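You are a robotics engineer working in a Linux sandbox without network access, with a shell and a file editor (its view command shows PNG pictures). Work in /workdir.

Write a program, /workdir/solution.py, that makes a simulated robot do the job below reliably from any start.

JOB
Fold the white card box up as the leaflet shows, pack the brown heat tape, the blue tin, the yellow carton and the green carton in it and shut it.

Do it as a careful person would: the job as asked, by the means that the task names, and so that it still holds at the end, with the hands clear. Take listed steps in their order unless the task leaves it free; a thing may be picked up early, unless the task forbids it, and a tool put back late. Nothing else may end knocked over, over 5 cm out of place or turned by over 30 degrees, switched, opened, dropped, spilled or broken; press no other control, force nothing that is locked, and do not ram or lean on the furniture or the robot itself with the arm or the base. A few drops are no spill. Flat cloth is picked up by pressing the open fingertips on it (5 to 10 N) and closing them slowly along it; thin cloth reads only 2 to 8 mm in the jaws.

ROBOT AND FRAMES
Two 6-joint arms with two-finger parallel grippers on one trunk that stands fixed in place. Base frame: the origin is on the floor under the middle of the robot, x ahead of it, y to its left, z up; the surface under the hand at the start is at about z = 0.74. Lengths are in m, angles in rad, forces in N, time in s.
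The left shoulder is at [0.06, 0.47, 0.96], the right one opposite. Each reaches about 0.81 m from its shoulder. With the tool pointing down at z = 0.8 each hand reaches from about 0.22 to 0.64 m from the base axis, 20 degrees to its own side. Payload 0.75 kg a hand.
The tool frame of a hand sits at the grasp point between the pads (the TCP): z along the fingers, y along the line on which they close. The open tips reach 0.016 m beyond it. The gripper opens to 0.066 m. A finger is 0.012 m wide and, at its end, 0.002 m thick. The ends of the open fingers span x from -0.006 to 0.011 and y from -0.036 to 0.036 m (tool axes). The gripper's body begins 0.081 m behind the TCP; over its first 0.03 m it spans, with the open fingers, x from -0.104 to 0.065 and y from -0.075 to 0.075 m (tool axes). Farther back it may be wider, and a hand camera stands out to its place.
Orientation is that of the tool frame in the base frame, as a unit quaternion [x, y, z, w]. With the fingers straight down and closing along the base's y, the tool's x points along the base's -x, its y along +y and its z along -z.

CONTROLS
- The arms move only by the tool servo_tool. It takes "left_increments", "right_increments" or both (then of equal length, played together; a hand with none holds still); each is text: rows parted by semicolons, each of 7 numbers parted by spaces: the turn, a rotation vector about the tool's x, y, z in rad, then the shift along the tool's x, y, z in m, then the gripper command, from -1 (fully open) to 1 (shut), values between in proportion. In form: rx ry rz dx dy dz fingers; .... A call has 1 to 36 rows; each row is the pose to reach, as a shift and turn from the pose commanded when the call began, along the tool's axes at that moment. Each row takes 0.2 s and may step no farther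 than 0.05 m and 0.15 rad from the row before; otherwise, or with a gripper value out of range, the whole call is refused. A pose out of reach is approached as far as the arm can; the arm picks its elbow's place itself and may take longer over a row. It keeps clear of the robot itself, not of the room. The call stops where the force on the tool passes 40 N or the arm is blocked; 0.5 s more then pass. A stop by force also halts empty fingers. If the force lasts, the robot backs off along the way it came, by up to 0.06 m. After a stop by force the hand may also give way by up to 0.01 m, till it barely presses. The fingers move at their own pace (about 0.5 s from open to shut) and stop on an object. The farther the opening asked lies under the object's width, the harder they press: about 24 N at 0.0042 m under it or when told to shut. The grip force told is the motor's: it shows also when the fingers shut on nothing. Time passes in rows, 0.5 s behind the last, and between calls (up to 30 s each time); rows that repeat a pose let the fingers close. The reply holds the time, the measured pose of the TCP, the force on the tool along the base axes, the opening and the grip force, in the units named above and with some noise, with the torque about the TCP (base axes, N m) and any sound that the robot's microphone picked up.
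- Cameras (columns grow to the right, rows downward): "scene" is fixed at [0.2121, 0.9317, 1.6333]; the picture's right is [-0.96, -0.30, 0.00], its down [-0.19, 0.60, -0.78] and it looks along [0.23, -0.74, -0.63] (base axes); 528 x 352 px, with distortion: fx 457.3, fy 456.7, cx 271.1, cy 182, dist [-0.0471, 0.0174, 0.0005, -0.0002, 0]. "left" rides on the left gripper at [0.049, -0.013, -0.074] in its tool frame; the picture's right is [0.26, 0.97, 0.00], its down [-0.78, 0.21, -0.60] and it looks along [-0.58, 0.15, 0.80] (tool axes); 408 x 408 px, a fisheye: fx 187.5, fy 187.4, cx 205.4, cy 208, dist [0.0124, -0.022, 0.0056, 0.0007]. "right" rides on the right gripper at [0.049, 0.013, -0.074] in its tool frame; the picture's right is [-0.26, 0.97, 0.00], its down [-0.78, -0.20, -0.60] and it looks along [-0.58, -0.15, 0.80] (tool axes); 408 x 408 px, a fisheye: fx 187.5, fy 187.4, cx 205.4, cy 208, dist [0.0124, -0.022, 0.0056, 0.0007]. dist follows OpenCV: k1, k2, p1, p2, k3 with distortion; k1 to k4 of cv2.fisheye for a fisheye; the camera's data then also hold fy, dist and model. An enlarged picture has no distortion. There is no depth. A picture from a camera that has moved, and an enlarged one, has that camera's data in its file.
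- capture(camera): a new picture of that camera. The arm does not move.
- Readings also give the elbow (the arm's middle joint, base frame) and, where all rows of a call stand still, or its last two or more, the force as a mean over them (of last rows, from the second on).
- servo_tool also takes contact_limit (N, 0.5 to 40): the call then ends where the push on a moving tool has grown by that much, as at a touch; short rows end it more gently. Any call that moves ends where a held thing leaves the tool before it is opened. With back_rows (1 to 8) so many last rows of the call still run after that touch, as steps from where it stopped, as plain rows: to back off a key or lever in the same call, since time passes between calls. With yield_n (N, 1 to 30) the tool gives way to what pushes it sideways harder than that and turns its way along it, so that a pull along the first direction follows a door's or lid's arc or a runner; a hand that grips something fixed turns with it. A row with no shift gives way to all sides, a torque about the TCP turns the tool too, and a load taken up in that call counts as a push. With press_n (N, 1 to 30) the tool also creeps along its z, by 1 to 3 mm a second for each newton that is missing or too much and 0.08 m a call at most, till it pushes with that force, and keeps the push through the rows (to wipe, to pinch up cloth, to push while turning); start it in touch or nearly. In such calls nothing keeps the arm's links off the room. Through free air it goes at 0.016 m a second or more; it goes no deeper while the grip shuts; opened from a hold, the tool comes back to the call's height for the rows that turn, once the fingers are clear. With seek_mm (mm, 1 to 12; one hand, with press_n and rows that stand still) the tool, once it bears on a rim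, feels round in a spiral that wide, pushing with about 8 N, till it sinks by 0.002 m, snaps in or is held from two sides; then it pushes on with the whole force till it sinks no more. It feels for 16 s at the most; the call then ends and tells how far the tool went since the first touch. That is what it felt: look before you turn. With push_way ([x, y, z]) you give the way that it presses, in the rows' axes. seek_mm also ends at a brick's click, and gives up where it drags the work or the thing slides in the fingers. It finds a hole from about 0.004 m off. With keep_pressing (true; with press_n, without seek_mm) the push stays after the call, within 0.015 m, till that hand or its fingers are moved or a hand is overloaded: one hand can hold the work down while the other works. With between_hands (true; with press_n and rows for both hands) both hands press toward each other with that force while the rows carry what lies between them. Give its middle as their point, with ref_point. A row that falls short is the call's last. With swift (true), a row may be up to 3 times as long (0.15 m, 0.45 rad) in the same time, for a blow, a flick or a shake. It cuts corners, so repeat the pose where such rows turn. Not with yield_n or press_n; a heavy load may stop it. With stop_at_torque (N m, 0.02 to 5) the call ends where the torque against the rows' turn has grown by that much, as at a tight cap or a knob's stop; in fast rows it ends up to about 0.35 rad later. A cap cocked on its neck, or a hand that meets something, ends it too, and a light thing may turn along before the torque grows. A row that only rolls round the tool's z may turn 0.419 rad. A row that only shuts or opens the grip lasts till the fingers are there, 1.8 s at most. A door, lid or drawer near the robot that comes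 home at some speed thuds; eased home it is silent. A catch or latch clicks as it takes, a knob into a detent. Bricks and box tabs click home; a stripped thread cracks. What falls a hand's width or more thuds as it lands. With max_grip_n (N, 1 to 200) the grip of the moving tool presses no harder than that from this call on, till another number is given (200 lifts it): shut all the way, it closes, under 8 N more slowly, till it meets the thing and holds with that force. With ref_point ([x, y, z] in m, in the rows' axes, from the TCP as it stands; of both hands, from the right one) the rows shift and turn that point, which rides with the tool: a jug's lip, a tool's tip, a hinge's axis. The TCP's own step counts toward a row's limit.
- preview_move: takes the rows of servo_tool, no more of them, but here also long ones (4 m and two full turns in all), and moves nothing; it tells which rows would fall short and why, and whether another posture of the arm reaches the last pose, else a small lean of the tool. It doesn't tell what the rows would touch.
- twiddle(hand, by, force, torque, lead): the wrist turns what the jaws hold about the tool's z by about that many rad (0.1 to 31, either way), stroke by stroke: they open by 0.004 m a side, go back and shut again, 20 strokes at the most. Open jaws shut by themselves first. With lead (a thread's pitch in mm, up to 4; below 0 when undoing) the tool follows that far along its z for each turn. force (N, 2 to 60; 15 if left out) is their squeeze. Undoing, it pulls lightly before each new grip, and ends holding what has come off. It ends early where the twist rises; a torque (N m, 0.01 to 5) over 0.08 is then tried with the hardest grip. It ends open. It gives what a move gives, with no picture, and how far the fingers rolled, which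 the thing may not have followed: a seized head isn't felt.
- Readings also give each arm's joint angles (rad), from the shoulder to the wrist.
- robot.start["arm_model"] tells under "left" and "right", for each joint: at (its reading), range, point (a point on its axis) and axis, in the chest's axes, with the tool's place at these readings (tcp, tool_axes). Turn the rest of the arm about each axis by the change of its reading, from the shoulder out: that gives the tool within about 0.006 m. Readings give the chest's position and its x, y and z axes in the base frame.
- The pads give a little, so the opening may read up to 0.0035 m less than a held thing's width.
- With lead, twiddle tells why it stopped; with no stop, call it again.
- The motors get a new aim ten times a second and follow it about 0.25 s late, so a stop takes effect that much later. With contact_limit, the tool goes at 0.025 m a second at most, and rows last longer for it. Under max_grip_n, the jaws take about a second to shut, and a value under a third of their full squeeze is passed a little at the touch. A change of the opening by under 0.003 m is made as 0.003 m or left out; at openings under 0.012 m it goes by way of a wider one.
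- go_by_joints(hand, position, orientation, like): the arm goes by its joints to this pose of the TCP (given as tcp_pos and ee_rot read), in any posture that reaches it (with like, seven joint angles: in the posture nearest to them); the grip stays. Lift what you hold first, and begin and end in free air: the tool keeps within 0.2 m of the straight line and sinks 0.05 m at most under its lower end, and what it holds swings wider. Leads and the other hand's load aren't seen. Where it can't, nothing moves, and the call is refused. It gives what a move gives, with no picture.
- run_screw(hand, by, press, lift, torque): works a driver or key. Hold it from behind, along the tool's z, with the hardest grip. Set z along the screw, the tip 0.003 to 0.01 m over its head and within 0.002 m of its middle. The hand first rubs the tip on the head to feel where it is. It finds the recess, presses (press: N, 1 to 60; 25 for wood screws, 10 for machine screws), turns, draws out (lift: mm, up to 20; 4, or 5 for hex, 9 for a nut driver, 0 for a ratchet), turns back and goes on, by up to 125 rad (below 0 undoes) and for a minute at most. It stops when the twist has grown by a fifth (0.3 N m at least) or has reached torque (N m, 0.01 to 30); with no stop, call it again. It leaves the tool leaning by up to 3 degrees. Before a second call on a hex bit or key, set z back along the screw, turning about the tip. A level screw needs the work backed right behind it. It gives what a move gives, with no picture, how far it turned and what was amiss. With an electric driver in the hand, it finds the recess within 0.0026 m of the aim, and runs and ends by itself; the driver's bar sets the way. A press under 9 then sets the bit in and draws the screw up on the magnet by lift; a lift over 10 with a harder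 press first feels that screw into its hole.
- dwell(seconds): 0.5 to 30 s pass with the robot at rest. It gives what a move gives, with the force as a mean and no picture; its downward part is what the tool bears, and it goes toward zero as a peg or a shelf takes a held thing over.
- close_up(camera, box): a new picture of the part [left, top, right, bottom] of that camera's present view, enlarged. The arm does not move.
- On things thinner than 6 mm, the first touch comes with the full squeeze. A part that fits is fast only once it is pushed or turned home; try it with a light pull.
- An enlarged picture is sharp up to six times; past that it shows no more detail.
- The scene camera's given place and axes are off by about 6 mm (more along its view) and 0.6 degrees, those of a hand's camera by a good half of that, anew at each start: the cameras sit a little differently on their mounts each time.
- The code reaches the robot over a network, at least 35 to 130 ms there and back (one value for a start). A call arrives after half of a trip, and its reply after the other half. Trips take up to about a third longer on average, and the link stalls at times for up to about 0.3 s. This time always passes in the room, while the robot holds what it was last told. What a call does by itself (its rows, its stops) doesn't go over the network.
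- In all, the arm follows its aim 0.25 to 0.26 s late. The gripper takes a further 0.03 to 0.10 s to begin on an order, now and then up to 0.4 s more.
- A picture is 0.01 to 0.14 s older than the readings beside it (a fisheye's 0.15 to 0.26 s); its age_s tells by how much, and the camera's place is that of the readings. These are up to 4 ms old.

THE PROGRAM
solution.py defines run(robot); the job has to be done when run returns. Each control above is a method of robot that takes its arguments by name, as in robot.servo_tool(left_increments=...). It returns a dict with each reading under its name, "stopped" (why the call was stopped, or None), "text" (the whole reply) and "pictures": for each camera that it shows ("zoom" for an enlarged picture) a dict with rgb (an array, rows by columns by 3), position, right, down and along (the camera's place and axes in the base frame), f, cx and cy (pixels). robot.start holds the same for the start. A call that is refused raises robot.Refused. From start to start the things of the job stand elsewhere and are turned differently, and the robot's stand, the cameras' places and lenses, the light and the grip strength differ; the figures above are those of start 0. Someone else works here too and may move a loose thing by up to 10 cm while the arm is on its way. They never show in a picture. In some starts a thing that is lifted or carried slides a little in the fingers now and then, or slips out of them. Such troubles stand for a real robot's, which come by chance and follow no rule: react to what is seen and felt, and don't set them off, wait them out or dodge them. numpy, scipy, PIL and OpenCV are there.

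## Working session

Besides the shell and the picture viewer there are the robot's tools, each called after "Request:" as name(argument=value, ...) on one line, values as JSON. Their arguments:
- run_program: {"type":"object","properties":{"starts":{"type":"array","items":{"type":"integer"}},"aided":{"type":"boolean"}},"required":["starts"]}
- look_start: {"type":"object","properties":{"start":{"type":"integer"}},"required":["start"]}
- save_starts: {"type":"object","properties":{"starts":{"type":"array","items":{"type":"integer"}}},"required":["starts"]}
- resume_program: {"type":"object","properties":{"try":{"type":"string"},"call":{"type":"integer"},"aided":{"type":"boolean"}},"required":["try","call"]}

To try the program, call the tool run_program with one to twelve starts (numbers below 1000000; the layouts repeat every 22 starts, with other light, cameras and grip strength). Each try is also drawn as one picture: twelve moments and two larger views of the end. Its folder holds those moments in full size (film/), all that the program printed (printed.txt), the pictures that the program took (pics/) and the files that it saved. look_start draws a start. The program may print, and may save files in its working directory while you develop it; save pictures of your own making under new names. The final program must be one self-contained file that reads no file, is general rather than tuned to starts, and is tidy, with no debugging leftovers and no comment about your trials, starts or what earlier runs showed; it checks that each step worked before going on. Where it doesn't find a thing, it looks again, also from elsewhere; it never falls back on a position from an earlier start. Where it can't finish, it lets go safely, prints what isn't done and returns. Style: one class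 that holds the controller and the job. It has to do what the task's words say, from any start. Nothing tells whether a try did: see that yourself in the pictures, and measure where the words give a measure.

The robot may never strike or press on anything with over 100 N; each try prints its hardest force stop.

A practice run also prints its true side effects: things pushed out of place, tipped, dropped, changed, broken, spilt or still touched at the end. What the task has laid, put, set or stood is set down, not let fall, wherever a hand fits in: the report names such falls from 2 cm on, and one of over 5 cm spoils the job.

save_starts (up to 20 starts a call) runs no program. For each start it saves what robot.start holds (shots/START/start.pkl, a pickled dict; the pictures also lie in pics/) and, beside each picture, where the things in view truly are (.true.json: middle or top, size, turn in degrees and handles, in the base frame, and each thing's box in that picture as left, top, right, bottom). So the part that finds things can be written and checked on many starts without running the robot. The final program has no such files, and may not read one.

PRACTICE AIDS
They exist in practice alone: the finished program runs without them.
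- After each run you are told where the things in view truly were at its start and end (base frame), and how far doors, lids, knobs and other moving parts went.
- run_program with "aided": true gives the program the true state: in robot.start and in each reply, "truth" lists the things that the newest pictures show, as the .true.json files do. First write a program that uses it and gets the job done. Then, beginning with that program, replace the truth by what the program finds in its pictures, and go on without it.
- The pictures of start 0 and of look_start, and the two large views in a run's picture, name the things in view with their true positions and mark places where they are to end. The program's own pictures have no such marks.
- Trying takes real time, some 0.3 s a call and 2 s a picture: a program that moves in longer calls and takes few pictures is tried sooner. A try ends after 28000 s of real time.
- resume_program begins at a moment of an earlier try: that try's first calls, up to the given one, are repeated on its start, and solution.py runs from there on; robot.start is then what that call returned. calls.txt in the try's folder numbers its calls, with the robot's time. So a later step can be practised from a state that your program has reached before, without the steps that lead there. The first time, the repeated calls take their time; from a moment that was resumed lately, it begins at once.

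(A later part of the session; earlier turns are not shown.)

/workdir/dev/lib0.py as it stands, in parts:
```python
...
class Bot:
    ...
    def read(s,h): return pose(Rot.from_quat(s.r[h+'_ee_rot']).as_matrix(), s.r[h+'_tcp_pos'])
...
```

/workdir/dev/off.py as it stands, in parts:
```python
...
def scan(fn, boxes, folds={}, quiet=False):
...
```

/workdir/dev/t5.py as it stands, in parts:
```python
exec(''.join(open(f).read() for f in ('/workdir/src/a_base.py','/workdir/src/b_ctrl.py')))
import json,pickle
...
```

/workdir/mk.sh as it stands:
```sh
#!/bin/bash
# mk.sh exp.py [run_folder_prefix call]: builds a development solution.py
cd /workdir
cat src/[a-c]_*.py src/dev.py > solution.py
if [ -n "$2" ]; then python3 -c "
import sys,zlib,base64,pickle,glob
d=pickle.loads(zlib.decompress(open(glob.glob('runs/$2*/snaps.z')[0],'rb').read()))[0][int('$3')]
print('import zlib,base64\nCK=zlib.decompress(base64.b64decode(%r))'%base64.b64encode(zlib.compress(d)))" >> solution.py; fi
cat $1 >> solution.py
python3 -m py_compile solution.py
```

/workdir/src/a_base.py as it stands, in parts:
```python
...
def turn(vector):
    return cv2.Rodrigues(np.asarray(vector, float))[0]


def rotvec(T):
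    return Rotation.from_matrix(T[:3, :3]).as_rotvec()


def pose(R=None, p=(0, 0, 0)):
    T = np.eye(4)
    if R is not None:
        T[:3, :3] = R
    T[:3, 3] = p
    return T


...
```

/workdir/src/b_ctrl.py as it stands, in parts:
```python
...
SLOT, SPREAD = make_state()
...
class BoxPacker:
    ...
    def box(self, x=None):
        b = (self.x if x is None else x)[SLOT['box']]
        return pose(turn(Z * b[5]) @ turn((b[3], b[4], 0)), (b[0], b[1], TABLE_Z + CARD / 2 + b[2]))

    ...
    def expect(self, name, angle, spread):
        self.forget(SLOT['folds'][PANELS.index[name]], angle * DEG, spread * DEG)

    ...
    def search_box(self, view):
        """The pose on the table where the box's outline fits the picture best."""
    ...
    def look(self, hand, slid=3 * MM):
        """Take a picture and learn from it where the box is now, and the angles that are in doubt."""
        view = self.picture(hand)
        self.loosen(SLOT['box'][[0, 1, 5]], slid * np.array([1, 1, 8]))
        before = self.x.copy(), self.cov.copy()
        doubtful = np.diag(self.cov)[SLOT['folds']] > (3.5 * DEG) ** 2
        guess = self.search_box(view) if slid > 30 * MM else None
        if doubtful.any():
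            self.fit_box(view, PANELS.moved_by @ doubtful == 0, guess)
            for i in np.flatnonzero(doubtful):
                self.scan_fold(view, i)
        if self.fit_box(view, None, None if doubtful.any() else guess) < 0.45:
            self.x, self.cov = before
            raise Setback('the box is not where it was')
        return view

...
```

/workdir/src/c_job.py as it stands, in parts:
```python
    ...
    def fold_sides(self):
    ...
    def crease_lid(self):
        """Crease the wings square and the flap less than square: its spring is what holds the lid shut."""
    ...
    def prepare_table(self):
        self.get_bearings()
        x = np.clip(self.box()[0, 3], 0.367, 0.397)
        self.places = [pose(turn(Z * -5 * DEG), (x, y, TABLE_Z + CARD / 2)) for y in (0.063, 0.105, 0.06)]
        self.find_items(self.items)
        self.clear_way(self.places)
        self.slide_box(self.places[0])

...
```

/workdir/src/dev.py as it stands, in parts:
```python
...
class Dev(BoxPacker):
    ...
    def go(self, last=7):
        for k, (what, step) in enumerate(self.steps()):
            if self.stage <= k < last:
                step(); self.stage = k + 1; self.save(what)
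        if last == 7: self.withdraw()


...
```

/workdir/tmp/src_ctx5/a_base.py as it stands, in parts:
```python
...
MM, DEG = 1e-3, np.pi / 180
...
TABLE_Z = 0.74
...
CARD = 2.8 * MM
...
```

```bash
cd /workdir && cat src/dev.py && cat dev/off.py && cat dev/t9.py
```

```text
# ================================================================ development only
import pickle, os, sys, traceback
np.set_printoptions(precision=1, suppress=True, linewidth=200, floatmode='fixed')
TRUE_NAMES = {'front wall': 'front', 'wall top': 'top', 'inner wall': 'inner', 'back wall': 'back', 'lid': 'lid', 'lid flap': 'flap',
              'left side': 'side+', 'right side': 'side-', 'left front ear': 'front ear+', 'right front ear': 'front ear-',
              'left back ear': 'back ear+', 'right back ear': 'back ear-', 'left lid wing': 'wing+', 'right lid wing': 'wing-'}
SNAPS, LOOKS, LOG = {}, [], []
HELP, PEEK = True, True


def log(*a):
    LOG.append(' '.join(map(str, a)))


class Counter:
    def __init__(self, robot, n=0):
        self._r, self.n, self.last = robot, n, robot.start
        self.start, self.Refused = robot.start, robot.Refused

    def __getattr__(self, k):
        def f(**kw):
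            self.n += 1
            self.last = getattr(self._r, k)(**kw)
            return self.last
        return f


class Dev(BoxPacker):
    verbose, stage = False, 0

    def truth(self):
        out = {}
        for t in self.robot.last.get('truth') or []:
            n = t['name'].replace('white card box ', '')
            if n in TRUE_NAMES: out[TRUE_NAMES[n]] = t['now']
            elif t['name'] == 'white card box': out['box'] = t
            else: out[t['name']] = t
        return out

    def picture(self, hand):
        self.view = BoxPacker.picture(self, hand)
        return self.view

    def look(self, hand, slid=3 * MM):
        before = pickle.dumps(self.state()); failed = None; who = sys._getframe(1).f_code.co_name
        try: BoxPacker.look(self, hand, slid)
        except Setback as e: failed = e
        t, view, b = self.truth(), self.view, self.x[SLOT['box']]
        share = view.hit @ view.rims.weight / (view.rims.weight.sum() + 3)
        LOOKS.append(dict(n=self.robot.n, who=who, hand=hand, slid=slid, state=before, truth=t))
        s = '#%d %s %s %.0f %.0f %.1f fit %.2f/%.0f' % (self.robot.n, who, hand[0], b[0] * 1000, b[1] * 1000, b[5] / DEG, share, view.rims.weight.sum())
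        if 'box' in t:
            c = t['box']['centre']; yaw = wrap((t['box']['yaw'] - 180) * DEG)
            s += ' (T%+.0f %+.0f %+.0f%s)' % ((c[0] - b[0]) * 1000, (c[1] - b[1]) * 1000, (yaw - b[5]) / DEG, ' tilt %s' % t['box']['tilt'] if t['box']['tilt'] else '')
        bad = False
        for n in PANELS.names[1:]:
            a = t.get(n, self.fold(n)); said = self.__dict__.setdefault('said', {})
            off = n in t and abs(self.fold(n) - a) > 2.5
            if abs(a - said.get(n, 0)) > 1.4 or off:
                s += ' | %s %s%.0f' % (n, '%.0f/T' % self.fold(n) if off else '' if n in t else '~', a); said[n] = a
            if HELP and n in t and abs(self.fold(n) - a) > 4: self.expect(n, a, 1.5); bad = True
        log(s + (' FAILED' if failed else '')); self.snap()
        if failed or bad: self.overlay(view, who)
        if failed and HELP and 'box' in t and np.linalg.norm(b[:2] - c[:2]) < .015 and slid < .03:
            for n in PANELS.names[1:]:
                if n in t: self.expect(n, t[n], 1)
            self.fit_box(view); failed = None
        if failed: raise failed
        return view

    def overlay(self, view, tag):
        im = cv2.resize(view.rgb[:, :, ::-1], None, fx=2, fy=2, interpolation=cv2.INTER_CUBIC)
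        if hasattr(view, 'hit'):
            for p, hit in zip(view.rims.pixels, view.hit):
                cv2.circle(im, tuple(int(round((c + .5) * 2 - .5)) for c in p), 1, (0, 200, 0) if hit else (0, 0, 255), -1)
        cv2.imwrite('o%03d_%s.jpg' % (self.robot.n, tag), im)

    def peek(self, hand, tag):
        if not PEEK: return
        self.robot.capture(camera=hand); t = self.truth(); said = self.__dict__.setdefault('said', {}); s = ''
        for n in PANELS.names[1:]:
            if n in t and abs(t[n] - said.get(n, 0)) > 1.4: s += ' | %s %.0f' % (n, t[n]); said[n] = t[n]
        if 'box' in t:
            d = (t['box']['centre'][:2] - self.box()[:2, 3]) * 1000
            s += ' (T%+.0f %+.0f%s)' % (*d, ' tilt %s' % t['box']['tilt'] if t['box']['tilt'] else '')
        log('  #%d %s%s' % (self.robot.n, tag, s)); self.snap()

    def tell(self, item, place, fill):
        t = self.truth().get(item.name); s = ''
        if t: s = ' (T%+.0f %+.0f %+.0f%s tilt %s)' % (*(t['centre'] - place[:3, 3] - .008 * Z) * 1000, '' if item.round else ' %+.0f' % (wrap(2 * (t['yaw'] * DEG - rotvec(place)[2])) / 2 / DEG), t['tilt'])
        log('  #%d %s %s %.0f %.0f fill %.2f%s box %s' % (self.robot.n, sys._getframe(1).f_code.co_name, item.name.split()[0], *place[:2, 3] * 1000, fill, s, apply(inv(self.box()), place[:3, 3])[:2] * 1000))

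    def note_plan(self, item, p):
        log('  plan', item.name, p.hand, 'heading %.0f>%.0f lean %d>%d roll %d cost %.0f' % (p.heading / DEG, p.turned / DEG, p.lean, p.end, p.roll, p.cost))

    def after_call(self, aims):
        self.snap()
        if self.verbose:
            B = self.box()
            log('  #%d' % self.robot.n, *['%s tip %s miss %s w %.1f/%.0fN F %s' % (h[0], apply(inv(B) @ self.tool(h), TIP) * 1000, B[:3, :3].T @ self.miss(h) * 1000, self.opening[h] * 1000, self.reply[h + '_grip_force'], B[:3, :3].T @ self.reply[h + '_force']) for h in aims])
        for line in self.reply['text'].split('\n'):
            if any(w in line for w in ('sound', 'click', 'thud', 'heard', 'short')): log('  #%d' % self.robot.n, line[:200])
        if self.reply['stopped']: log('  #%d STOP' % self.robot.n, [f.name for f in traceback.extract_stack()][-5:-2], self.reply['stopped'][:100])

    def state(self):
        d = {k: v for k, v in self.__dict__.items() if k not in ('robot', 'view', 'reply', 'items')}
        d['reply'] = {k: v for k, v in self.reply.items() if k not in ('pictures', 'truth', 'arm_model')}
        d['items'] = [i.pose for i in self.items]
        return d

    def snap(self):
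        SNAPS[self.robot.n] = pickle.dumps((self.robot.n, self.state()))

    def save(self, tag):
        self.snap(); log('CHECKPOINT', tag, 'call', self.robot.n, 't', self.reply['time_s'])
        import zlib
        open('snaps.z', 'wb').write(zlib.compress(pickle.dumps((SNAPS, LOOKS)), 1)); open('log.txt', 'w').write('\n'.join(LOG) + '\n')

    @classmethod
    def load(cls, robot, n, d):
        self = cls.__new__(cls); self.__dict__.update(d); self.robot = Counter(robot, n); self.items = make_items()
        for i, p in zip(self.items, d['items']): i.pose = p
        return self

    def note(self, tag, hand, expect=None):
        B = self.box()[:3, :3].T
        log('   #%d %s %s w %.1f%s/%.0fN miss %s F %s' % (self.robot.n, tag, hand[0], self.opening[hand] * 1000, '' if expect is None else '(%.1f)' % (expect * 1000), self.reply[hand + '_grip_force'], B @ self.miss(hand) * 1000, np.round(B @ self.reply[hand + '_force']).astype(int)))

    def go(self, last=7):
        for k, (what, step) in enumerate(self.steps()):
            if self.stage <= k < last:
                step(); self.stage = k + 1; self.save(what)
        if last == 7: self.withdraw()


def run(robot):
    j = Dev.load(robot, *pickle.loads(CK)) if 'CK' in globals() else Dev(Counter(robot))
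    try:
        job(j)
    except Exception as e:
        log(traceback.format_exc()[-900:]); print('FAIL stage', j.stage, repr(e))
    j.save('end')
"""offline(start, box) -> a Dev whose moves are only checked for reach and clearance. usage: exec(open('dev/off.py').read())"""
import glob, pickle
exec(''.join(open(f).read() for f in sorted(glob.glob('/workdir/src/[a-c]_*.py'))) + open('/workdir/src/dev.py').read())
from scipy.spatial import ConvexHull, cKDTree
def _box(x, y, z, step=5):
    g = np.array(np.meshgrid(*[np.linspace(a, b, int((b - a) / step) + 2) for a, b in (x, y, z)])).reshape(3, -1).T
    lo, hi = g.min(0), g.max(0)
    return g[((g == lo) | (g == hi)).any(1)] * MM
BODY = {'rail': _box((-22, 22), (-75, 75), (-110, -81)), 'dummy': _box((-106, -55), (-22, 22), (-135, -84)), 'cam': _box((30, 65), (-25, 25), (-100, -66)), 'palm': _box((-40, 40), (-40, 40), (-230, -110))}
def hand_points(opening):
    out = dict(BODY)
    for s in (1, -1):
        r = finger_corners(s, opening).reshape(4, 4, 3); pts = []
        for a, b in zip(r, r[1:]):
            for t in np.linspace(0, 1, 14):
                c = a + t * (b - a)
                for i, k in ((0, 1), (1, 3), (3, 2), (2, 0)): pts += [c[i] + w * (c[k] - c[i]) for w in (0, .25, .5, .75)]
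        out['f%+d' % s] = np.array(pts)
    return out
class Off(Dev):
    quiet = False; talk = True; working = ()
    def play(self, routes, hold=0, **options):
        import inspect
        worst = {}
        def see(k, d, what):
            if k not in worst or d < worst[k][0]: worst[k] = (d, what)
        self.last_hand = list(routes)[0]; n = max(len(r) for r in routes.values()); self.rows += n + hold; self.robot.n += 1
        for k in range(n):
            was = {h: apply(self.tool(h), TIP) for h in routes}
            for h, rows in routes.items():
                self.plan[h], self.asked[h], self.push[h] = rows[min(k, len(rows) - 1)]
                self.q[h], self.opening[h] = self.plan[h], max(self.asked[h], 0)
                T, _, pts = forward(self.arm[h], self.q[h])
                self.elbow = min(self.elbow, self.q[h][2]); see('wristbend', abs(self.q[h][4]) / DEG * MM, h[0]); see('elbow', self.q[h][2] / DEG * MM, h[0])
            if self.quiet: continue
            P = {h: {n_: apply(self.tool(h), p) for n_, p in hand_points(self.opening[h]).items()} for h in HANDS}
            names = {h: np.concatenate([[n_] * len(p) for n_, p in P[h].items()]) for h in HANDS}
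            A = {h: np.concatenate(list(P[h].values())) for h in HANDS}
            for h in HANDS:
                p = apply(inv(self.tool(h)), A[OTHER[h]])
                for n_, b in BODY.items():
                    e = np.maximum(b.min(0) - p, p - b.max(0)); d = np.where(e.max(1) < 0, e.max(1), np.linalg.norm(np.maximum(e, 0), axis=1))
                    see('hands', d.min(), h[0] + n_ + '/' + names[OTHER[h]][d.argmin()])
            d, i = cKDTree(np.r_[P['left']['f+1'], P['left']['f-1']]).query(np.r_[P['right']['f+1'], P['right']['f-1']], distance_upper_bound=.04)
            if d.min() < 1: see('hands', d.min(), 'fingers')
            for h in routes:
                for n_ in BODY:
                    see('table', P[h][n_][:, 2].min() - TABLE_Z, h[0] + n_)
                    low = P[h][n_][P[h][n_][:, 2] < .842]
                    if len(low): see('stand', low[:, 0].min() - .172, h[0] + n_)
                    for i_, F in enumerate(self.frames()):
                        p = apply(inv(F), P[h][n_]); o = PANELS.outward[i_]
                        e = np.maximum((p[:, :2] @ o.T - (PANELS.outline[i_] * o).sum(1)).max(1), 0)
                        see('box', np.hypot(e, p[:, 2]).min(), h[0] + n_ + '/' + PANELS.names[i_])
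                d = apply(self.tool(h), TIP) - was[h]; down = d[2] < -.8 * np.linalg.norm(d) and not self.push[h].any()
                for i_, F in enumerate(self.frames()):
                    if not down or abs(F[2, 2]) > .98 and F[2, 3] < TABLE_Z + .01 or (PANELS.names[i_] in self.working and not down): continue
                    p = apply(inv(F), np.r_[P[h]['f+1'], P[h]['f-1']]); o = PANELS.outward[i_]
                    e = np.maximum((p[:, :2] @ o.T - (PANELS.outline[i_] * o).sum(1)).max(1), 0)
                    see('F:' + PANELS.names[i_], np.hypot(e, p[:, 2]).min() - CARD / 2, h[0])
        lim = {'hands': 30, 'table': 30, 'stand': 20, 'box': 15, 'wristbend': 15, 'elbow': 35}
        bad = ['%s %.0f %s' % (k, d * 1000, w) for k, (d, w) in worst.items() if d * 1000 < lim.get(k, 6)]
        for k, (d, w) in worst.items():
            if k not in self.worst or d < self.worst[k][0]: self.worst[k] = (d, w, inspect.stack()[2].function)
        if bad and self.talk: print('  ', [f.function for f in inspect.stack()[1:4]][::-1], inspect.stack()[2].lineno, '; '.join(bad))
    def take(self, r):
        if r is not None: Dev.take(self, r)
    def note(self, *a, **k): pass
    def settle(self, *a, **k): pass
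    def look(self, hand, slid=0):
        self.robot.n += 1; self.pics += 1
        d = np.diag(self.cov).copy(); d[SLOT['folds']] = 1e-6; self.cov = np.diag(d)
    def picture(self, hand): self.robot.n += 1; self.pics += 1
    def learn_white(self, view): pass
    def fit_fingers(self, *a): pass
    def tell(self, *a): pass
    def check_hold(self, *a): pass
    def note_plan(self, item, p):
        self.plans.append('%s %s %.0f l%d>%d r%d c%.0f' % (item.name[:2], p.hand[0], p.heading / DEG, p.lean, p.end, p.roll, p.cost))
    def see_item(self, view, item, centre, span):
        if span > .1 or span == .04: return item.pose, 1
        if span == .015: return shift(centre), 1
        P = pose(turn(Z * np.arctan2(*self.tool(self.last_hand)[1::-1, 0])), centre); return P, 1
    def roll_front(self, k):
        Dev.roll_front(self, k); self.heard = 'click click'
    def recover(self, c): raise Trouble('setback')
    def find_box(self): raise Trouble('setback')
    def peek(self, *a, **k): pass
    def save(self, tag):
        if self.talk: print('--', tag, 'calls', self.robot.n, 'rows', self.rows, 'pics', self.pics)
def offline(start=7, box=(.39, .06, -5)):
    j = Off(Counter(SimpleNamespace(start=pickle.load(open('/workdir/shots/%d/start.pkl' % start, 'rb')), Refused=Exception, dwell=lambda **k: None, close_up=lambda **k: {'pictures': {'zoom': pickle.load(open('/workdir/shots/0/start.pkl', 'rb'))['pictures']['left']}})))
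    j.x[SLOT['box'][[0, 1, 5]]] = box[0], box[1], box[2] * DEG
    j.rows, j.elbow, j.worst, j.pics, j.plans = 0, 9, {}, 0, []
    for h, s in (('left', 1), ('right', -1)):
        j.q[h] = j.joints_for(h, pose(axes(-Z, s * Y), (0.3, s * 0.4, 0.98))); j.start_from_rest(h)
    return j
def scan(fn, boxes, folds={}, quiet=False):
    for b in boxes:
        j = offline(7, b); j.talk = False; j.quiet = quiet
        for n, a in folds.items(): j.expect(n, a, 1)
        try: fn(j); end = 'ok'
        except Trouble as e:
            import traceback; end = 'FAIL ' + '>'.join(f.name for f in traceback.extract_tb(e.__traceback__)[1:])
        lim = {'hands': 30, 'table': 30, 'stand': 20, 'box': 15, 'wristbend': 25, 'elbow': 45}
        print(b, end, '; '.join('%s %.0f %s@%s' % (k, d * 1000, w, f) for k, (d, w, f) in j.worst.items() if d * 1000 < lim.get(k, 6)))

import json
def layout(s):
    T = {t['name']: t for c in ('scene', 'left', 'right') for t in json.load(open('/workdir/shots/%d/pics/000_%s.true.json' % (s, c)))['things']}
    t = T['white card box']; j = offline(s, (*t['centre'][:2], wrap((t['yaw'] - 180) * DEG) / DEG))
    for it in j.items: it.pose = pose(turn(Z * T[it.name]['yaw'] * DEG), (*T[it.name]['centre'][:2], TABLE_Z))
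    return j
exec(open('/workdir/dev/off.py').read())
j=layout(int(sys.argv[1])); t0=time.time()
j.go(); print(j.plans, time.time()-t0)
```

```bash
cd /workdir && cat dev/layouts.py && python3 dev/layouts.py && cat dev/t7.py dev/t8.py
```

```text
exec(open('/workdir/dev/off.py').read())
import json
tiles=[]
for s in range(22):
    T={}
    for cam in ('scene','left','right'):
        for t in json.load(open('shots/%d/pics/000_%s.true.json'%(s,cam)))['things']: T[t['name']]=t
    st=pickle.load(open('shots/%d/start.pkl'%s,'rb')); v=make_view(st['pictures']['scene'])
    xs,ys=np.meshgrid(np.arange(.75,.15,-.0025),np.arange(.42,-.38,-.0025),indexing='ij')
    px=project(v,v.told,np.stack([xs,ys,0*xs+.74],-1)).astype(np.float32)
    im=cv2.remap(v.rgb[:,:,::-1],px[...,0],px[...,1],cv2.INTER_LINEAR)
    P=lambda x,y:(int((.42-y)/.0025),int((.75-x)/.0025))
    for x in (.2,.3,.4,.5,.6,.7): cv2.line(im,P(x,.42),P(x,.40),(0,255,255),1)
    B=pose(turn(Z*-5*DEG),(.38,.06,0))
    for o in ([(118,116),(78,154),(-78,154),(-118,116),(-118,-113),(-106,-224),(-60,-272),(60,-272),(106,-224),(118,-113)],):
        cv2.polylines(im,[np.array([P(*apply(B,(a*MM,b*MM,0))[:2]) for a,b in o])],True,(0,0,255),1)
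    cv2.putText(im,str(s),(20,20),0,.7,(0,255,255),2); tiles.append(im)
    b=T.get('white card box')
    print(s,'box',b and (b['centre'][:2],round(wrap((b['yaw']-180)*DEG)/DEG)),*['%s %s'%(n.split()[-1][:3],T[n]['centre'][:2]) for n in ('brown heat tape','blue tin','yellow carton','green carton') if n in T])
tiles+= [0*tiles[0]]*2
cv2.imwrite('tmp/m.png',np.vstack([np.hstack(tiles[i:i+6]) for i in range(0,24,6)]))
0 box ([0.398, 0.046], -28) tap [0.617, 0.249] tin [0.586, 0.148] car [0.558, -0.007] car [0.551, -0.087]
1 box ([0.35, 0.114], -29) tap [0.553, 0.242] tin [0.555, 0.134] car [0.472, -0.051] car [0.47, -0.153]
2 box ([0.352, 0.134], -16) tap [0.574, 0.191] tin [0.549, 0.085] car [0.557, -0.015] car [0.562, -0.1]
3 box ([0.328, 0.158], 11) tap [0.544, 0.257] tin [0.514, 0.136] car [0.548, 0.042] car [0.522, -0.09]
4 box ([0.348, 0.102], -8) tap [0.591, 0.277] tin [0.525, -0.137] car [0.534, 0.057] car [0.511, -0.023]
5 box ([0.387, 0.117], -8) tap [0.576, 0.212] tin [0.576, 0.119] car [0.582, -0.018] car [0.568, -0.123]
6 box ([0.339, 0.055], -5) tap [0.485, 0.256] tin [0.569, 0.033] car [0.556, 0.141] car [0.559, -0.07]
7 box ([0.401, 0.051], -5) tap [0.572, 0.182] tin [0.584, 0.081] car [0.565, -0.011] car [0.591, -0.101]
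8 box ([0.435, 0.117], -24) tap [0.598, 0.202] tin [0.609, 0.037] car [0.551, -0.046] car [0.657, -0.188]
9 box ([0.397, 0.115], 11) tap [0.556, 0.151] tin [0.597, 0.069] car [0.598, -0.036] car [0.618, -0.167]
10 box ([0.394, 0.066], -20) tap [0.608, 0.216] tin [0.611, 0.055] car [0.581, -0.036] car [0.598, -0.166]
11 box ([0.39, 0.095], -16) tap [0.578, 0.181] tin [0.586, 0.074] car [0.542, -0.022] car [0.523, -0.118]
12 box ([0.415, 0.065], 6) tap [0.593, 0.211] tin [0.602, 0.139] car [0.584, 0.072] car [0.594, -0.055]
13 box ([0.352, 0.128], -8) tap [0.521, 0.224] tin [0.553, 0.105] car [0.51, -0.017] car [0.525, -0.091]
14 box ([0.32, 0.108], -8) tap [0.491, 0.253] tin [0.564, 0.161] car [0.554, 0.002] car [0.494, -0.068]
15 box ([0.371, 0.103], -18) tap [0.555, 0.273] tin [0.602, 0.161] car [0.576, 0.048] car [0.516, -0.056]
16 box ([0.417, 0.006], -7) tap [0.547, 0.214] tin [0.606, 0.084] car [0.585, -0.102] car [0.579, -0.197]
17 box ([0.327, 0.089], -37) tap [0.541, 0.21] tin [0.561, 0.11] car [0.554, 0.027] car [0.501, -0.15]
18 box ([0.318, 0.023], 6) tap [0.543, 0.113] tin [0.547, -0.08] car [0.498, 0.007] car [0.493, -0.179]
19 box ([0.384, 0.063], -5) tap [0.638, 0.34] tin [0.532, 0.215] car [0.556, 0.034] car [0.542, -0.162]
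20 box ([0.44, 0.133], -10) tap [0.61, 0.216] tin [0.605, 0.126] car [0.584, -0.074] car [0.542, -0.164]
21 box ([0.418, 0.12], -14) tap [0.607, 0.108] tin [0.586, 0.038] car [0.495, -0.154] car [0.587, -0.129]
exec(open('/workdir/dev/off.py').read())
import json
tiles=[]; C=.002
for s in range(22):
    j = offline(s); st = j.robot.start
    T = {t['name']: t for c in ('scene', 'left', 'right') for t in json.load(open('shots/%d/pics/000_%s.true.json' % (s, c)))['things']}
    t = T['white card box']; yaw = wrap((t['yaw'] - 180) * DEG)
    j.take(st); view = j.prepare('scene', st['pictures']['scene'])
    j.forget(SLOT['box'][[0, 1, 5]], [*t['centre'][:2], yaw], [.0005, .0005, .01])
    sh = j.fit_box(view, 14)
    xs,ys=np.meshgrid(np.arange(.80,.18,-C),np.arange(.42,-.36,-C),indexing='ij')
    px=project(view,j.camera(view),np.stack([xs,ys,0*xs+.74],-1)).astype(np.float32)
    im=cv2.remap(view.rgb[:,:,::-1],px[...,0],px[...,1],cv2.INTER_LINEAR)
    P=lambda x,y:(int((.42-y)/C),int((.80-x)/C))
    for x in (.25,.3,.6,.65,.7): cv2.line(im,P(x,.42),P(x,-.36),(255,255,0) if x in (.3,.65) else (255,128,0),1)
    for y in (.25,-.2,-.25): cv2.line(im,P(.5,y),P(.2,y),(0,0,255),1)
    cv2.putText(im,'%d %.1f'%(s,sh),(20,20),0,.7,(0,0,255),2); tiles.append(im)
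tiles+= [0*tiles[0]]*3
cv2.imwrite('tmp/m.png',np.vstack([np.hstack(tiles[i:i+5]) for i in range(0,25,5)]))
print(st['arm_model']['left']['range'], [pickle.load(open('shots/%d/start.pkl'%s,'rb'))['chest position'] for s in range(0,22,3)])
exec(open('/workdir/dev/off.py').read())
from scipy.optimize import least_squares
for s,px in ((0,[(245,401),(362,258),(133,251),(286,130)]),(2,[(1237-845,160),(1356-845,267),(1296-845,28),(1437-845,123)]),(18,[(236,978-563),(359,812-563),(113,846-563),(275,685-563)])):
    v=make_view(pickle.load(open('shots/%d/start.pkl'%s,'rb'))['pictures']['scene']); px=np.array(px)/1.6
    def pts(p):
        x,y,yaw,w,h,lean=p; R=turn(Z*yaw); up=R@(np.sin(lean),0,np.cos(lean))*h; a=np.array([x,y,.74])+R@Y*w/2; b=a-R@Y*w
        return np.array([a,b,a+up,b+up])
    r=least_squares(lambda p:(project(v,v.told,pts(p))-px).ravel(),[.7,.1,0,.35,.28,.4]); print(s,r.x[[0,1,3,4]]*1000,r.x[[2,5]]/DEG,r.cost)
```

View /workdir/start0/pics/000_scene.png

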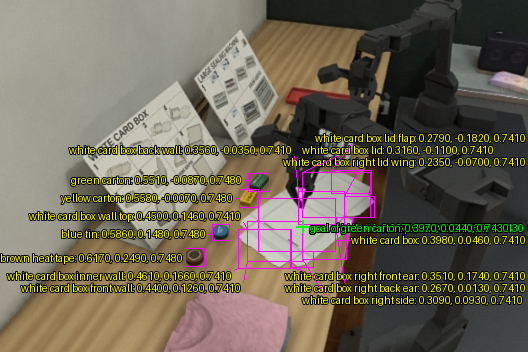

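```bash
cd /workdir && cat > dev/t10.py <<'E'
exec(open('/workdir/dev/off.py').read())
def lid(j):
    for n,a in {'side+':89,'side-':89,'front':90,'top':83,'inner':96,'front ear+':90,'front ear-':90,'back ear+':84,'back ear-':84}.items(): j.expect(n,a,1)
    j.crease_lid()
scan(lid,[(.367,.105,0),(.375,.105,0),(.375,.105,3),(.385,.105,0),(.397,.105,0),(.397,.105,-5)])
scan(lambda j:j.fold_sides(),[(.367,.063,-5),(.375,.063,-5),(.375,.063,0),(.397,.063,-5),(.397,.063,0)])
E
time python3 dev/t10.py
```

```text
(0.367, 0.105, 0) ok wristbend 25 r@lever_up; hands 15 rpalm/dummy@swing; stand 8 rrail@swing
(0.375, 0.105, 0) ok wristbend 25 r@lever_up; hands 15 ldummy/palm@swing; stand 16 rrail@swing
(0.375, 0.105, 3) ok wristbend 23 r@lever_up; hands 15 rpalm/dummy@swing
(0.385, 0.105, 0) ok wristbend 25 r@lever_up; hands 15 ldummy/palm@swing
(0.397, 0.105, 0) ok wristbend 25 r@lever_up; hands 15 ldummy/palm@swing
(0.397, 0.105, -5) ok hands 15 ldummy/palm@swing; stand 19 rrail@swing
(0.367, 0.063, -5) ok wristbend 12 l@lever_up; hands 25 ldummy/dummy@swing; stand 9 lrail@swing
(0.375, 0.063, -5) ok wristbend 12 l@lever_up; hands 25 ldummy/dummy@swing; stand 17 lrail@swing
(0.375, 0.063, 0) ok wristbend 15 l@lever_up; hands 25 ldummy/dummy@swing; stand 12 lrail@swing
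(0.397, 0.063, -5) ok wristbend 13 l@lever_up; hands 25 ldummy/dummy@swing
(0.397, 0.063, 0) ok wristbend 16 l@lever_up; hands 25 ldummy/dummy@swing
real	1m28.751s
user	1m28.795s
sys	0m0.112s
```

```bash
cd /workdir && python3 - <<'E'
import re
s=open('src/c_job.py').read()
s=s.replace("""        x = np.clip(self.box()[0, 3], 0.367, 0.397)
        self.places = [pose(turn(Z * -5 * DEG), (x, y, TABLE_Z + CARD / 2)) for y in (0.063, 0.105, 0.06)]""","""        x = np.clip(self.box()[0, 3], 0.372, 0.397)
        self.places = [pose(turn(Z * yaw * DEG), (x, y, TABLE_Z + CARD / 2)) for y, yaw in ((0.063, -5), (0.105, 0), (0.06, -5))]""")
open('src/c_job.py','w').write(s)
E
cat > exp/all.py <<'E'


def job(j):
    j.go()
E
./mk.sh exp/all.py
```

```text
(no output)
```

Request:
run_program(starts=[7], aided=true)

```text
start 7: the program ran to its end; ended at 19 s after 9 calls; force stops 0; side effects: none; picture: runs/060_start7/film.png
truly, at the start (base frame, m): white card box middle [0.401, 0.051, 0.741], turned 175.0 degrees; brown heat tape middle [0.572, 0.182, 0.748], turned -19.0 degrees; white card box inside top [0.401, 0.05, 0.743], turned 175.0 degrees; blue tin middle [0.584, 0.081, 0.748], turned -91.0 degrees; yellow carton middle [0.565, -0.011, 0.748], turned -175.0 degrees; green carton middle [0.591, -0.101, 0.748], turned 74.0 degrees; white card box right lid wing middle [0.295, -0.119, 0.741], turned to 0.0 degrees (shut 90.0, open 0.0); white card box lid middle [0.386, -0.124, 0.741], turned to 0.0 degrees (shut 90.0, open 0.0); white card box lid flap middle [0.379, -0.205, 0.741], turned to 0.0 degrees (shut 90.0, open 0.0); white card box right back ear middle [0.293, -0.03, 0.741], turned to 0.0 degrees (shut 90.0, open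 0.0); white card box back wall middle [0.393, -0.039, 0.741], turned to -0.0 degrees (shut 90.0, open 0.0); brass thumb nut middle [0.325, -0.313, 0.773], turned -90.0 degrees; white card box right front ear middle [0.309, 0.151, 0.741], turned to 0.0 degrees (shut 90.0, open 0.0); white card box left lid wing middle [0.476, -0.135, 0.741], turned to 0.0 degrees (shut 90.0, open 0.0); white card box wall top middle [0.411, 0.164, 0.741], turned to 0.0 degrees (shut 90.0, open 0.0); white card box front wall middle [0.409, 0.142, 0.741], turned to -0.0 degrees (shut 90.0, open 0.0)
truly, at the end (base frame, m): white card box middle [0.401, 0.051, 0.741], turned 175.0 degrees; brown heat tape middle [0.572, 0.182, 0.748], turned -19.0 degrees; white card box inside top [0.401, 0.05, 0.743], turned 175.0 degrees; blue tin middle [0.584, 0.081, 0.748], turned -91.0 degrees; yellow carton middle [0.565, -0.011, 0.748], turned -175.0 degrees; green carton middle [0.591, -0.101, 0.748], turned 74.0 degrees; brass thumb nut middle [0.325, -0.313, 0.773], turned -90.0 degrees; foam ring middle [0.367, -0.435, 0.768], turned -90.0 degrees; foam ring middle [0.443, -0.435, 0.768], turned -90.0 degrees; large vacuum sealer middle [0.353, -0.435, 0.758], turned -90.0 degrees; large sealer lid middle [0.456, -0.435, 0.752], turned to 180.0 degrees (shut 0.0, open 180.0); white card box lid flap middle [0.379, -0.205, 0.741], turned to 0.0 degrees (shut 90.0, open 0.0); white card box front wall middle [0.409, 0.142, 0.741], turned to -0.0 degrees (shut 90.0, open 0.0); white card box wall top middle [0.411, 0.164, 0.741], turned to 0.0 degrees (shut 90.0, open 0.0); white card box inner wall middle [0.413, 0.186, 0.741], turned to 0.0 degrees (shut 90.0, open 0.0); white card box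 left front ear middle [0.509, 0.134, 0.741], turned to 0.0 degrees (shut 90.0, open 0.0)
truly, parts that move: white card box right lid wing turns from 90 (shut) to 0 (open) degrees: 0 at the start, 0 to 0 on the way, 0 at the end; white card box lid turns from 90 (shut) to 0 (open) degrees: 0 at the start, 0 to 0 on the way, 0 at the end; white card box lid flap turns from 90 (shut) to 0 (open) degrees: 0 at the start, 0 to 0 on the way, 0 at the end; white card box right back ear turns from 90 (shut) to 0 (open) degrees: 0 at the start, 0 to 0 on the way, 0 at the end; white card box back wall turns from 90 (shut) to 0 (open) degrees: -0 at the start, -0 to -0 on the way, -0 at the end; white card box right front ear turns from 90 (shut) to 0 (open) degrees: 0 at the start, 0 to 0 on the way, 0 at the end; white card box left lid wing turns from 90 (shut) to 0 (open) degrees: 0 at the start, 0 to 0 on the way, 0 at the end; white card box wall top turns from 90 (shut) to 0 (open) degrees: 0 at the start, 0 to 0 on the way, 0 at the end
FAIL stage 0 Trouble('the blank cannot be found')
```

```bash
cd /workdir && cat runs/060*/log.txt; cat runs/060*/calls.txt | cut -c1-200; ls runs/060*
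```

```text
#3 calibrate l 0 0 0.0 fit 0.00/0 (T+401 +51 -5) FAILED
#5 calibrate l 0 0 0.0 fit 0.00/0 (T+401 +51 -5) FAILED
#7 calibrate l 0 0 0.0 fit 0.00/0 (T+401 +51 -5) FAILED
#9 calibrate l 0 0 0.0 fit 0.00/0 (T+401 +51 -5) FAILED
Traceback (most recent call last):
  File "solution.py", line 1718, in run
    job(j)
    ~~~^^^
  File "solution.py", line 1725, in job
    j.go()
    ~~~~^^
  File "solution.py", line 1711, in go
    step(); self.stage = k + 1; self.save(what)
    ~~~~^^
  File "solution.py", line 1557, in prepare_table
    self.get_bearings()
    ~~~~~~~~~~~~~~~~~^^
  File "solution.py", line 970, in get_bearings
    raise Trouble('the blank cannot be found')
<run_path>.Trouble: the blank cannot be found

CHECKPOINT end call 9 t 19.2
1 4.7 s servo_tool
2 7.1 s servo_tool
3 7.2 s capture
4 11.9 s servo_tool
5 12.0 s capture
6 15.8 s servo_tool
7 15.9 s capture
8 19.2 s servo_tool
9 19.3 s capture
calls.txt
film
film.png
log.txt
o003_calibrate.jpg
o005_calibrate.jpg
o007_calibrate.jpg
o009_calibrate.jpg
pics
printed.txt
snaps.z
solution.py
```

```bash
cd /workdir && python3 - <<'E'
s=open('src/b_ctrl.py').read()
s=s.replace("""        guess = self.search_box(view) if slid > 30 * MM else None
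""","""        guess = self.search_box(view) if slid > 30 * MM else None
        if guess is not None:
            self.x[SLOT['box'][[0, 1, 5]]] = *guess[:2, 3], rotvec(guess)[2]
""")
open('src/b_ctrl.py','w').write(s)
E
./mk.sh exp/all.py
```

```text
(no output)
```

Request:
run_program(starts=[7], aided=true)

```text
start 7: the program ran to its end; ended at 646 s after 350 calls; force stops 0; side effects: none; picture: runs/061_start7/film.png
truly, at the start (base frame, m): white card box middle [0.401, 0.051, 0.741], turned 175.0 degrees; brown heat tape middle [0.572, 0.182, 0.748], turned -19.0 degrees; white card box inside top [0.401, 0.05, 0.743], turned 175.0 degrees; blue tin middle [0.584, 0.081, 0.748], turned -91.0 degrees; yellow carton middle [0.565, -0.011, 0.748], turned -175.0 degrees; green carton middle [0.591, -0.101, 0.748], turned 74.0 degrees; white card box right lid wing middle [0.295, -0.119, 0.741], turned to 0.0 degrees (shut 90.0, open 0.0); white card box lid middle [0.386, -0.124, 0.741], turned to 0.0 degrees (shut 90.0, open 0.0); white card box lid flap middle [0.379, -0.205, 0.741], turned to 0.0 degrees (shut 90.0, open 0.0); white card box right back ear middle [0.293, -0.03, 0.741], turned to 0.0 degrees (shut 90.0, open 0.0); white card box back wall middle [0.393, -0.039, 0.741], turned to -0.0 degrees (shut 90.0, open 0.0); brass thumb nut middle [0.325, -0.313, 0.773], turned -90.0 degrees; white card box right front ear middle [0.309, 0.151, 0.741], turned to 0.0 degrees (shut 90.0, open 0.0); white card box left lid wing middle [0.476, -0.135, 0.741], turned to 0.0 degrees (shut 90.0, open 0.0); white card box wall top middle [0.411, 0.164, 0.741], turned to 0.0 degrees (shut 90.0, open 0.0); white card box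 front wall middle [0.409, 0.142, 0.741], turned to -0.0 degrees (shut 90.0, open 0.0)
truly, at the end (base frame, m): white card box middle [0.421, 0.115, 0.741], turned -177.0 degrees; brown heat tape middle [0.572, 0.182, 0.748], turned -19.0 degrees; white card box inside top [0.422, 0.114, 0.743], turned -177.0 degrees; blue tin middle [0.584, 0.081, 0.748], turned -91.0 degrees; yellow carton middle [0.565, -0.011, 0.748], turned -175.0 degrees; green carton middle [0.591, -0.101, 0.748], turned 74.0 degrees; white card box right lid wing middle [0.339, -0.067, 0.75], turned to 0.2 degrees (shut 90.0, open 0.0); white card box lid middle [0.43, -0.06, 0.75], turned to -0.8 degrees (shut 90.0, open 0.0); white card box lid flap middle [0.434, -0.141, 0.756], turned to 0.5 degrees (shut 90.0, open 0.0); white card box right back ear middle [0.365, 0.044, 0.761], turned to 89.0 degrees (shut 90.0, open 0.0); folded pink t-shirt middle [0.451, 0.394, 0.771], turned -89.0 degrees; white card box back wall middle [0.426, 0.025, 0.743], turned to 5.2 degrees (shut 90.0, open 0.0); folded grey t-shirt middle [0.448, 0.397, 0.75], turned -91.0 degrees; white card box left lid wing middle [0.521, -0.058, 0.75], turned to 0.3 degrees (shut 90.0, open 0.0); white card box right side middle [0.339, 0.111, 0.761], turned to 88.2 degrees (shut 90.0, open 0.0); white card box left back ear middle [0.485, 0.05, 0.76], turned to 88.4 degrees (shut 90.0, open 0.0)
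truly, parts that move: white card box right lid wing turns from 90 (shut) to 0 (open) degrees: 0 at the start, 0 to 1 on the way, 0.2 at the end; white card box lid turns from 90 (shut) to 0 (open) degrees: 0 at the start, -1.6 to 0.3 on the way, -0.8 at the end; white card box lid flap turns from 90 (shut) to 0 (open) degrees: 0 at the start, 0 to 0.5 on the way, 0.5 at the end; white card box right back ear turns from 90 (shut) to 0 (open) degrees: 0 at the start, -40.4 to 162 on the way, 89 at the end; white card box back wall turns from 90 (shut) to 0 (open) degrees: -0 at the start, -0.1 to 18.5 on the way, 5.2 at the end; white card box right front ear turns from 90 (shut) to 0 (open) degrees: 0 at the start, -40.5 to 164 on the way, 89.5 at the end; white card box left lid wing turns from 90 (shut) to 0 (open) degrees: 0 at the start, 0 to 0.3 on the way, 0.3 at the end; white card box wall top turns from 90 (shut) to 0 (open) degrees: 0 at the start, 0 to 98 on the way, 77.4 at the end
FAIL stage 4 Trouble('lifting the wing- panel did not work')
```

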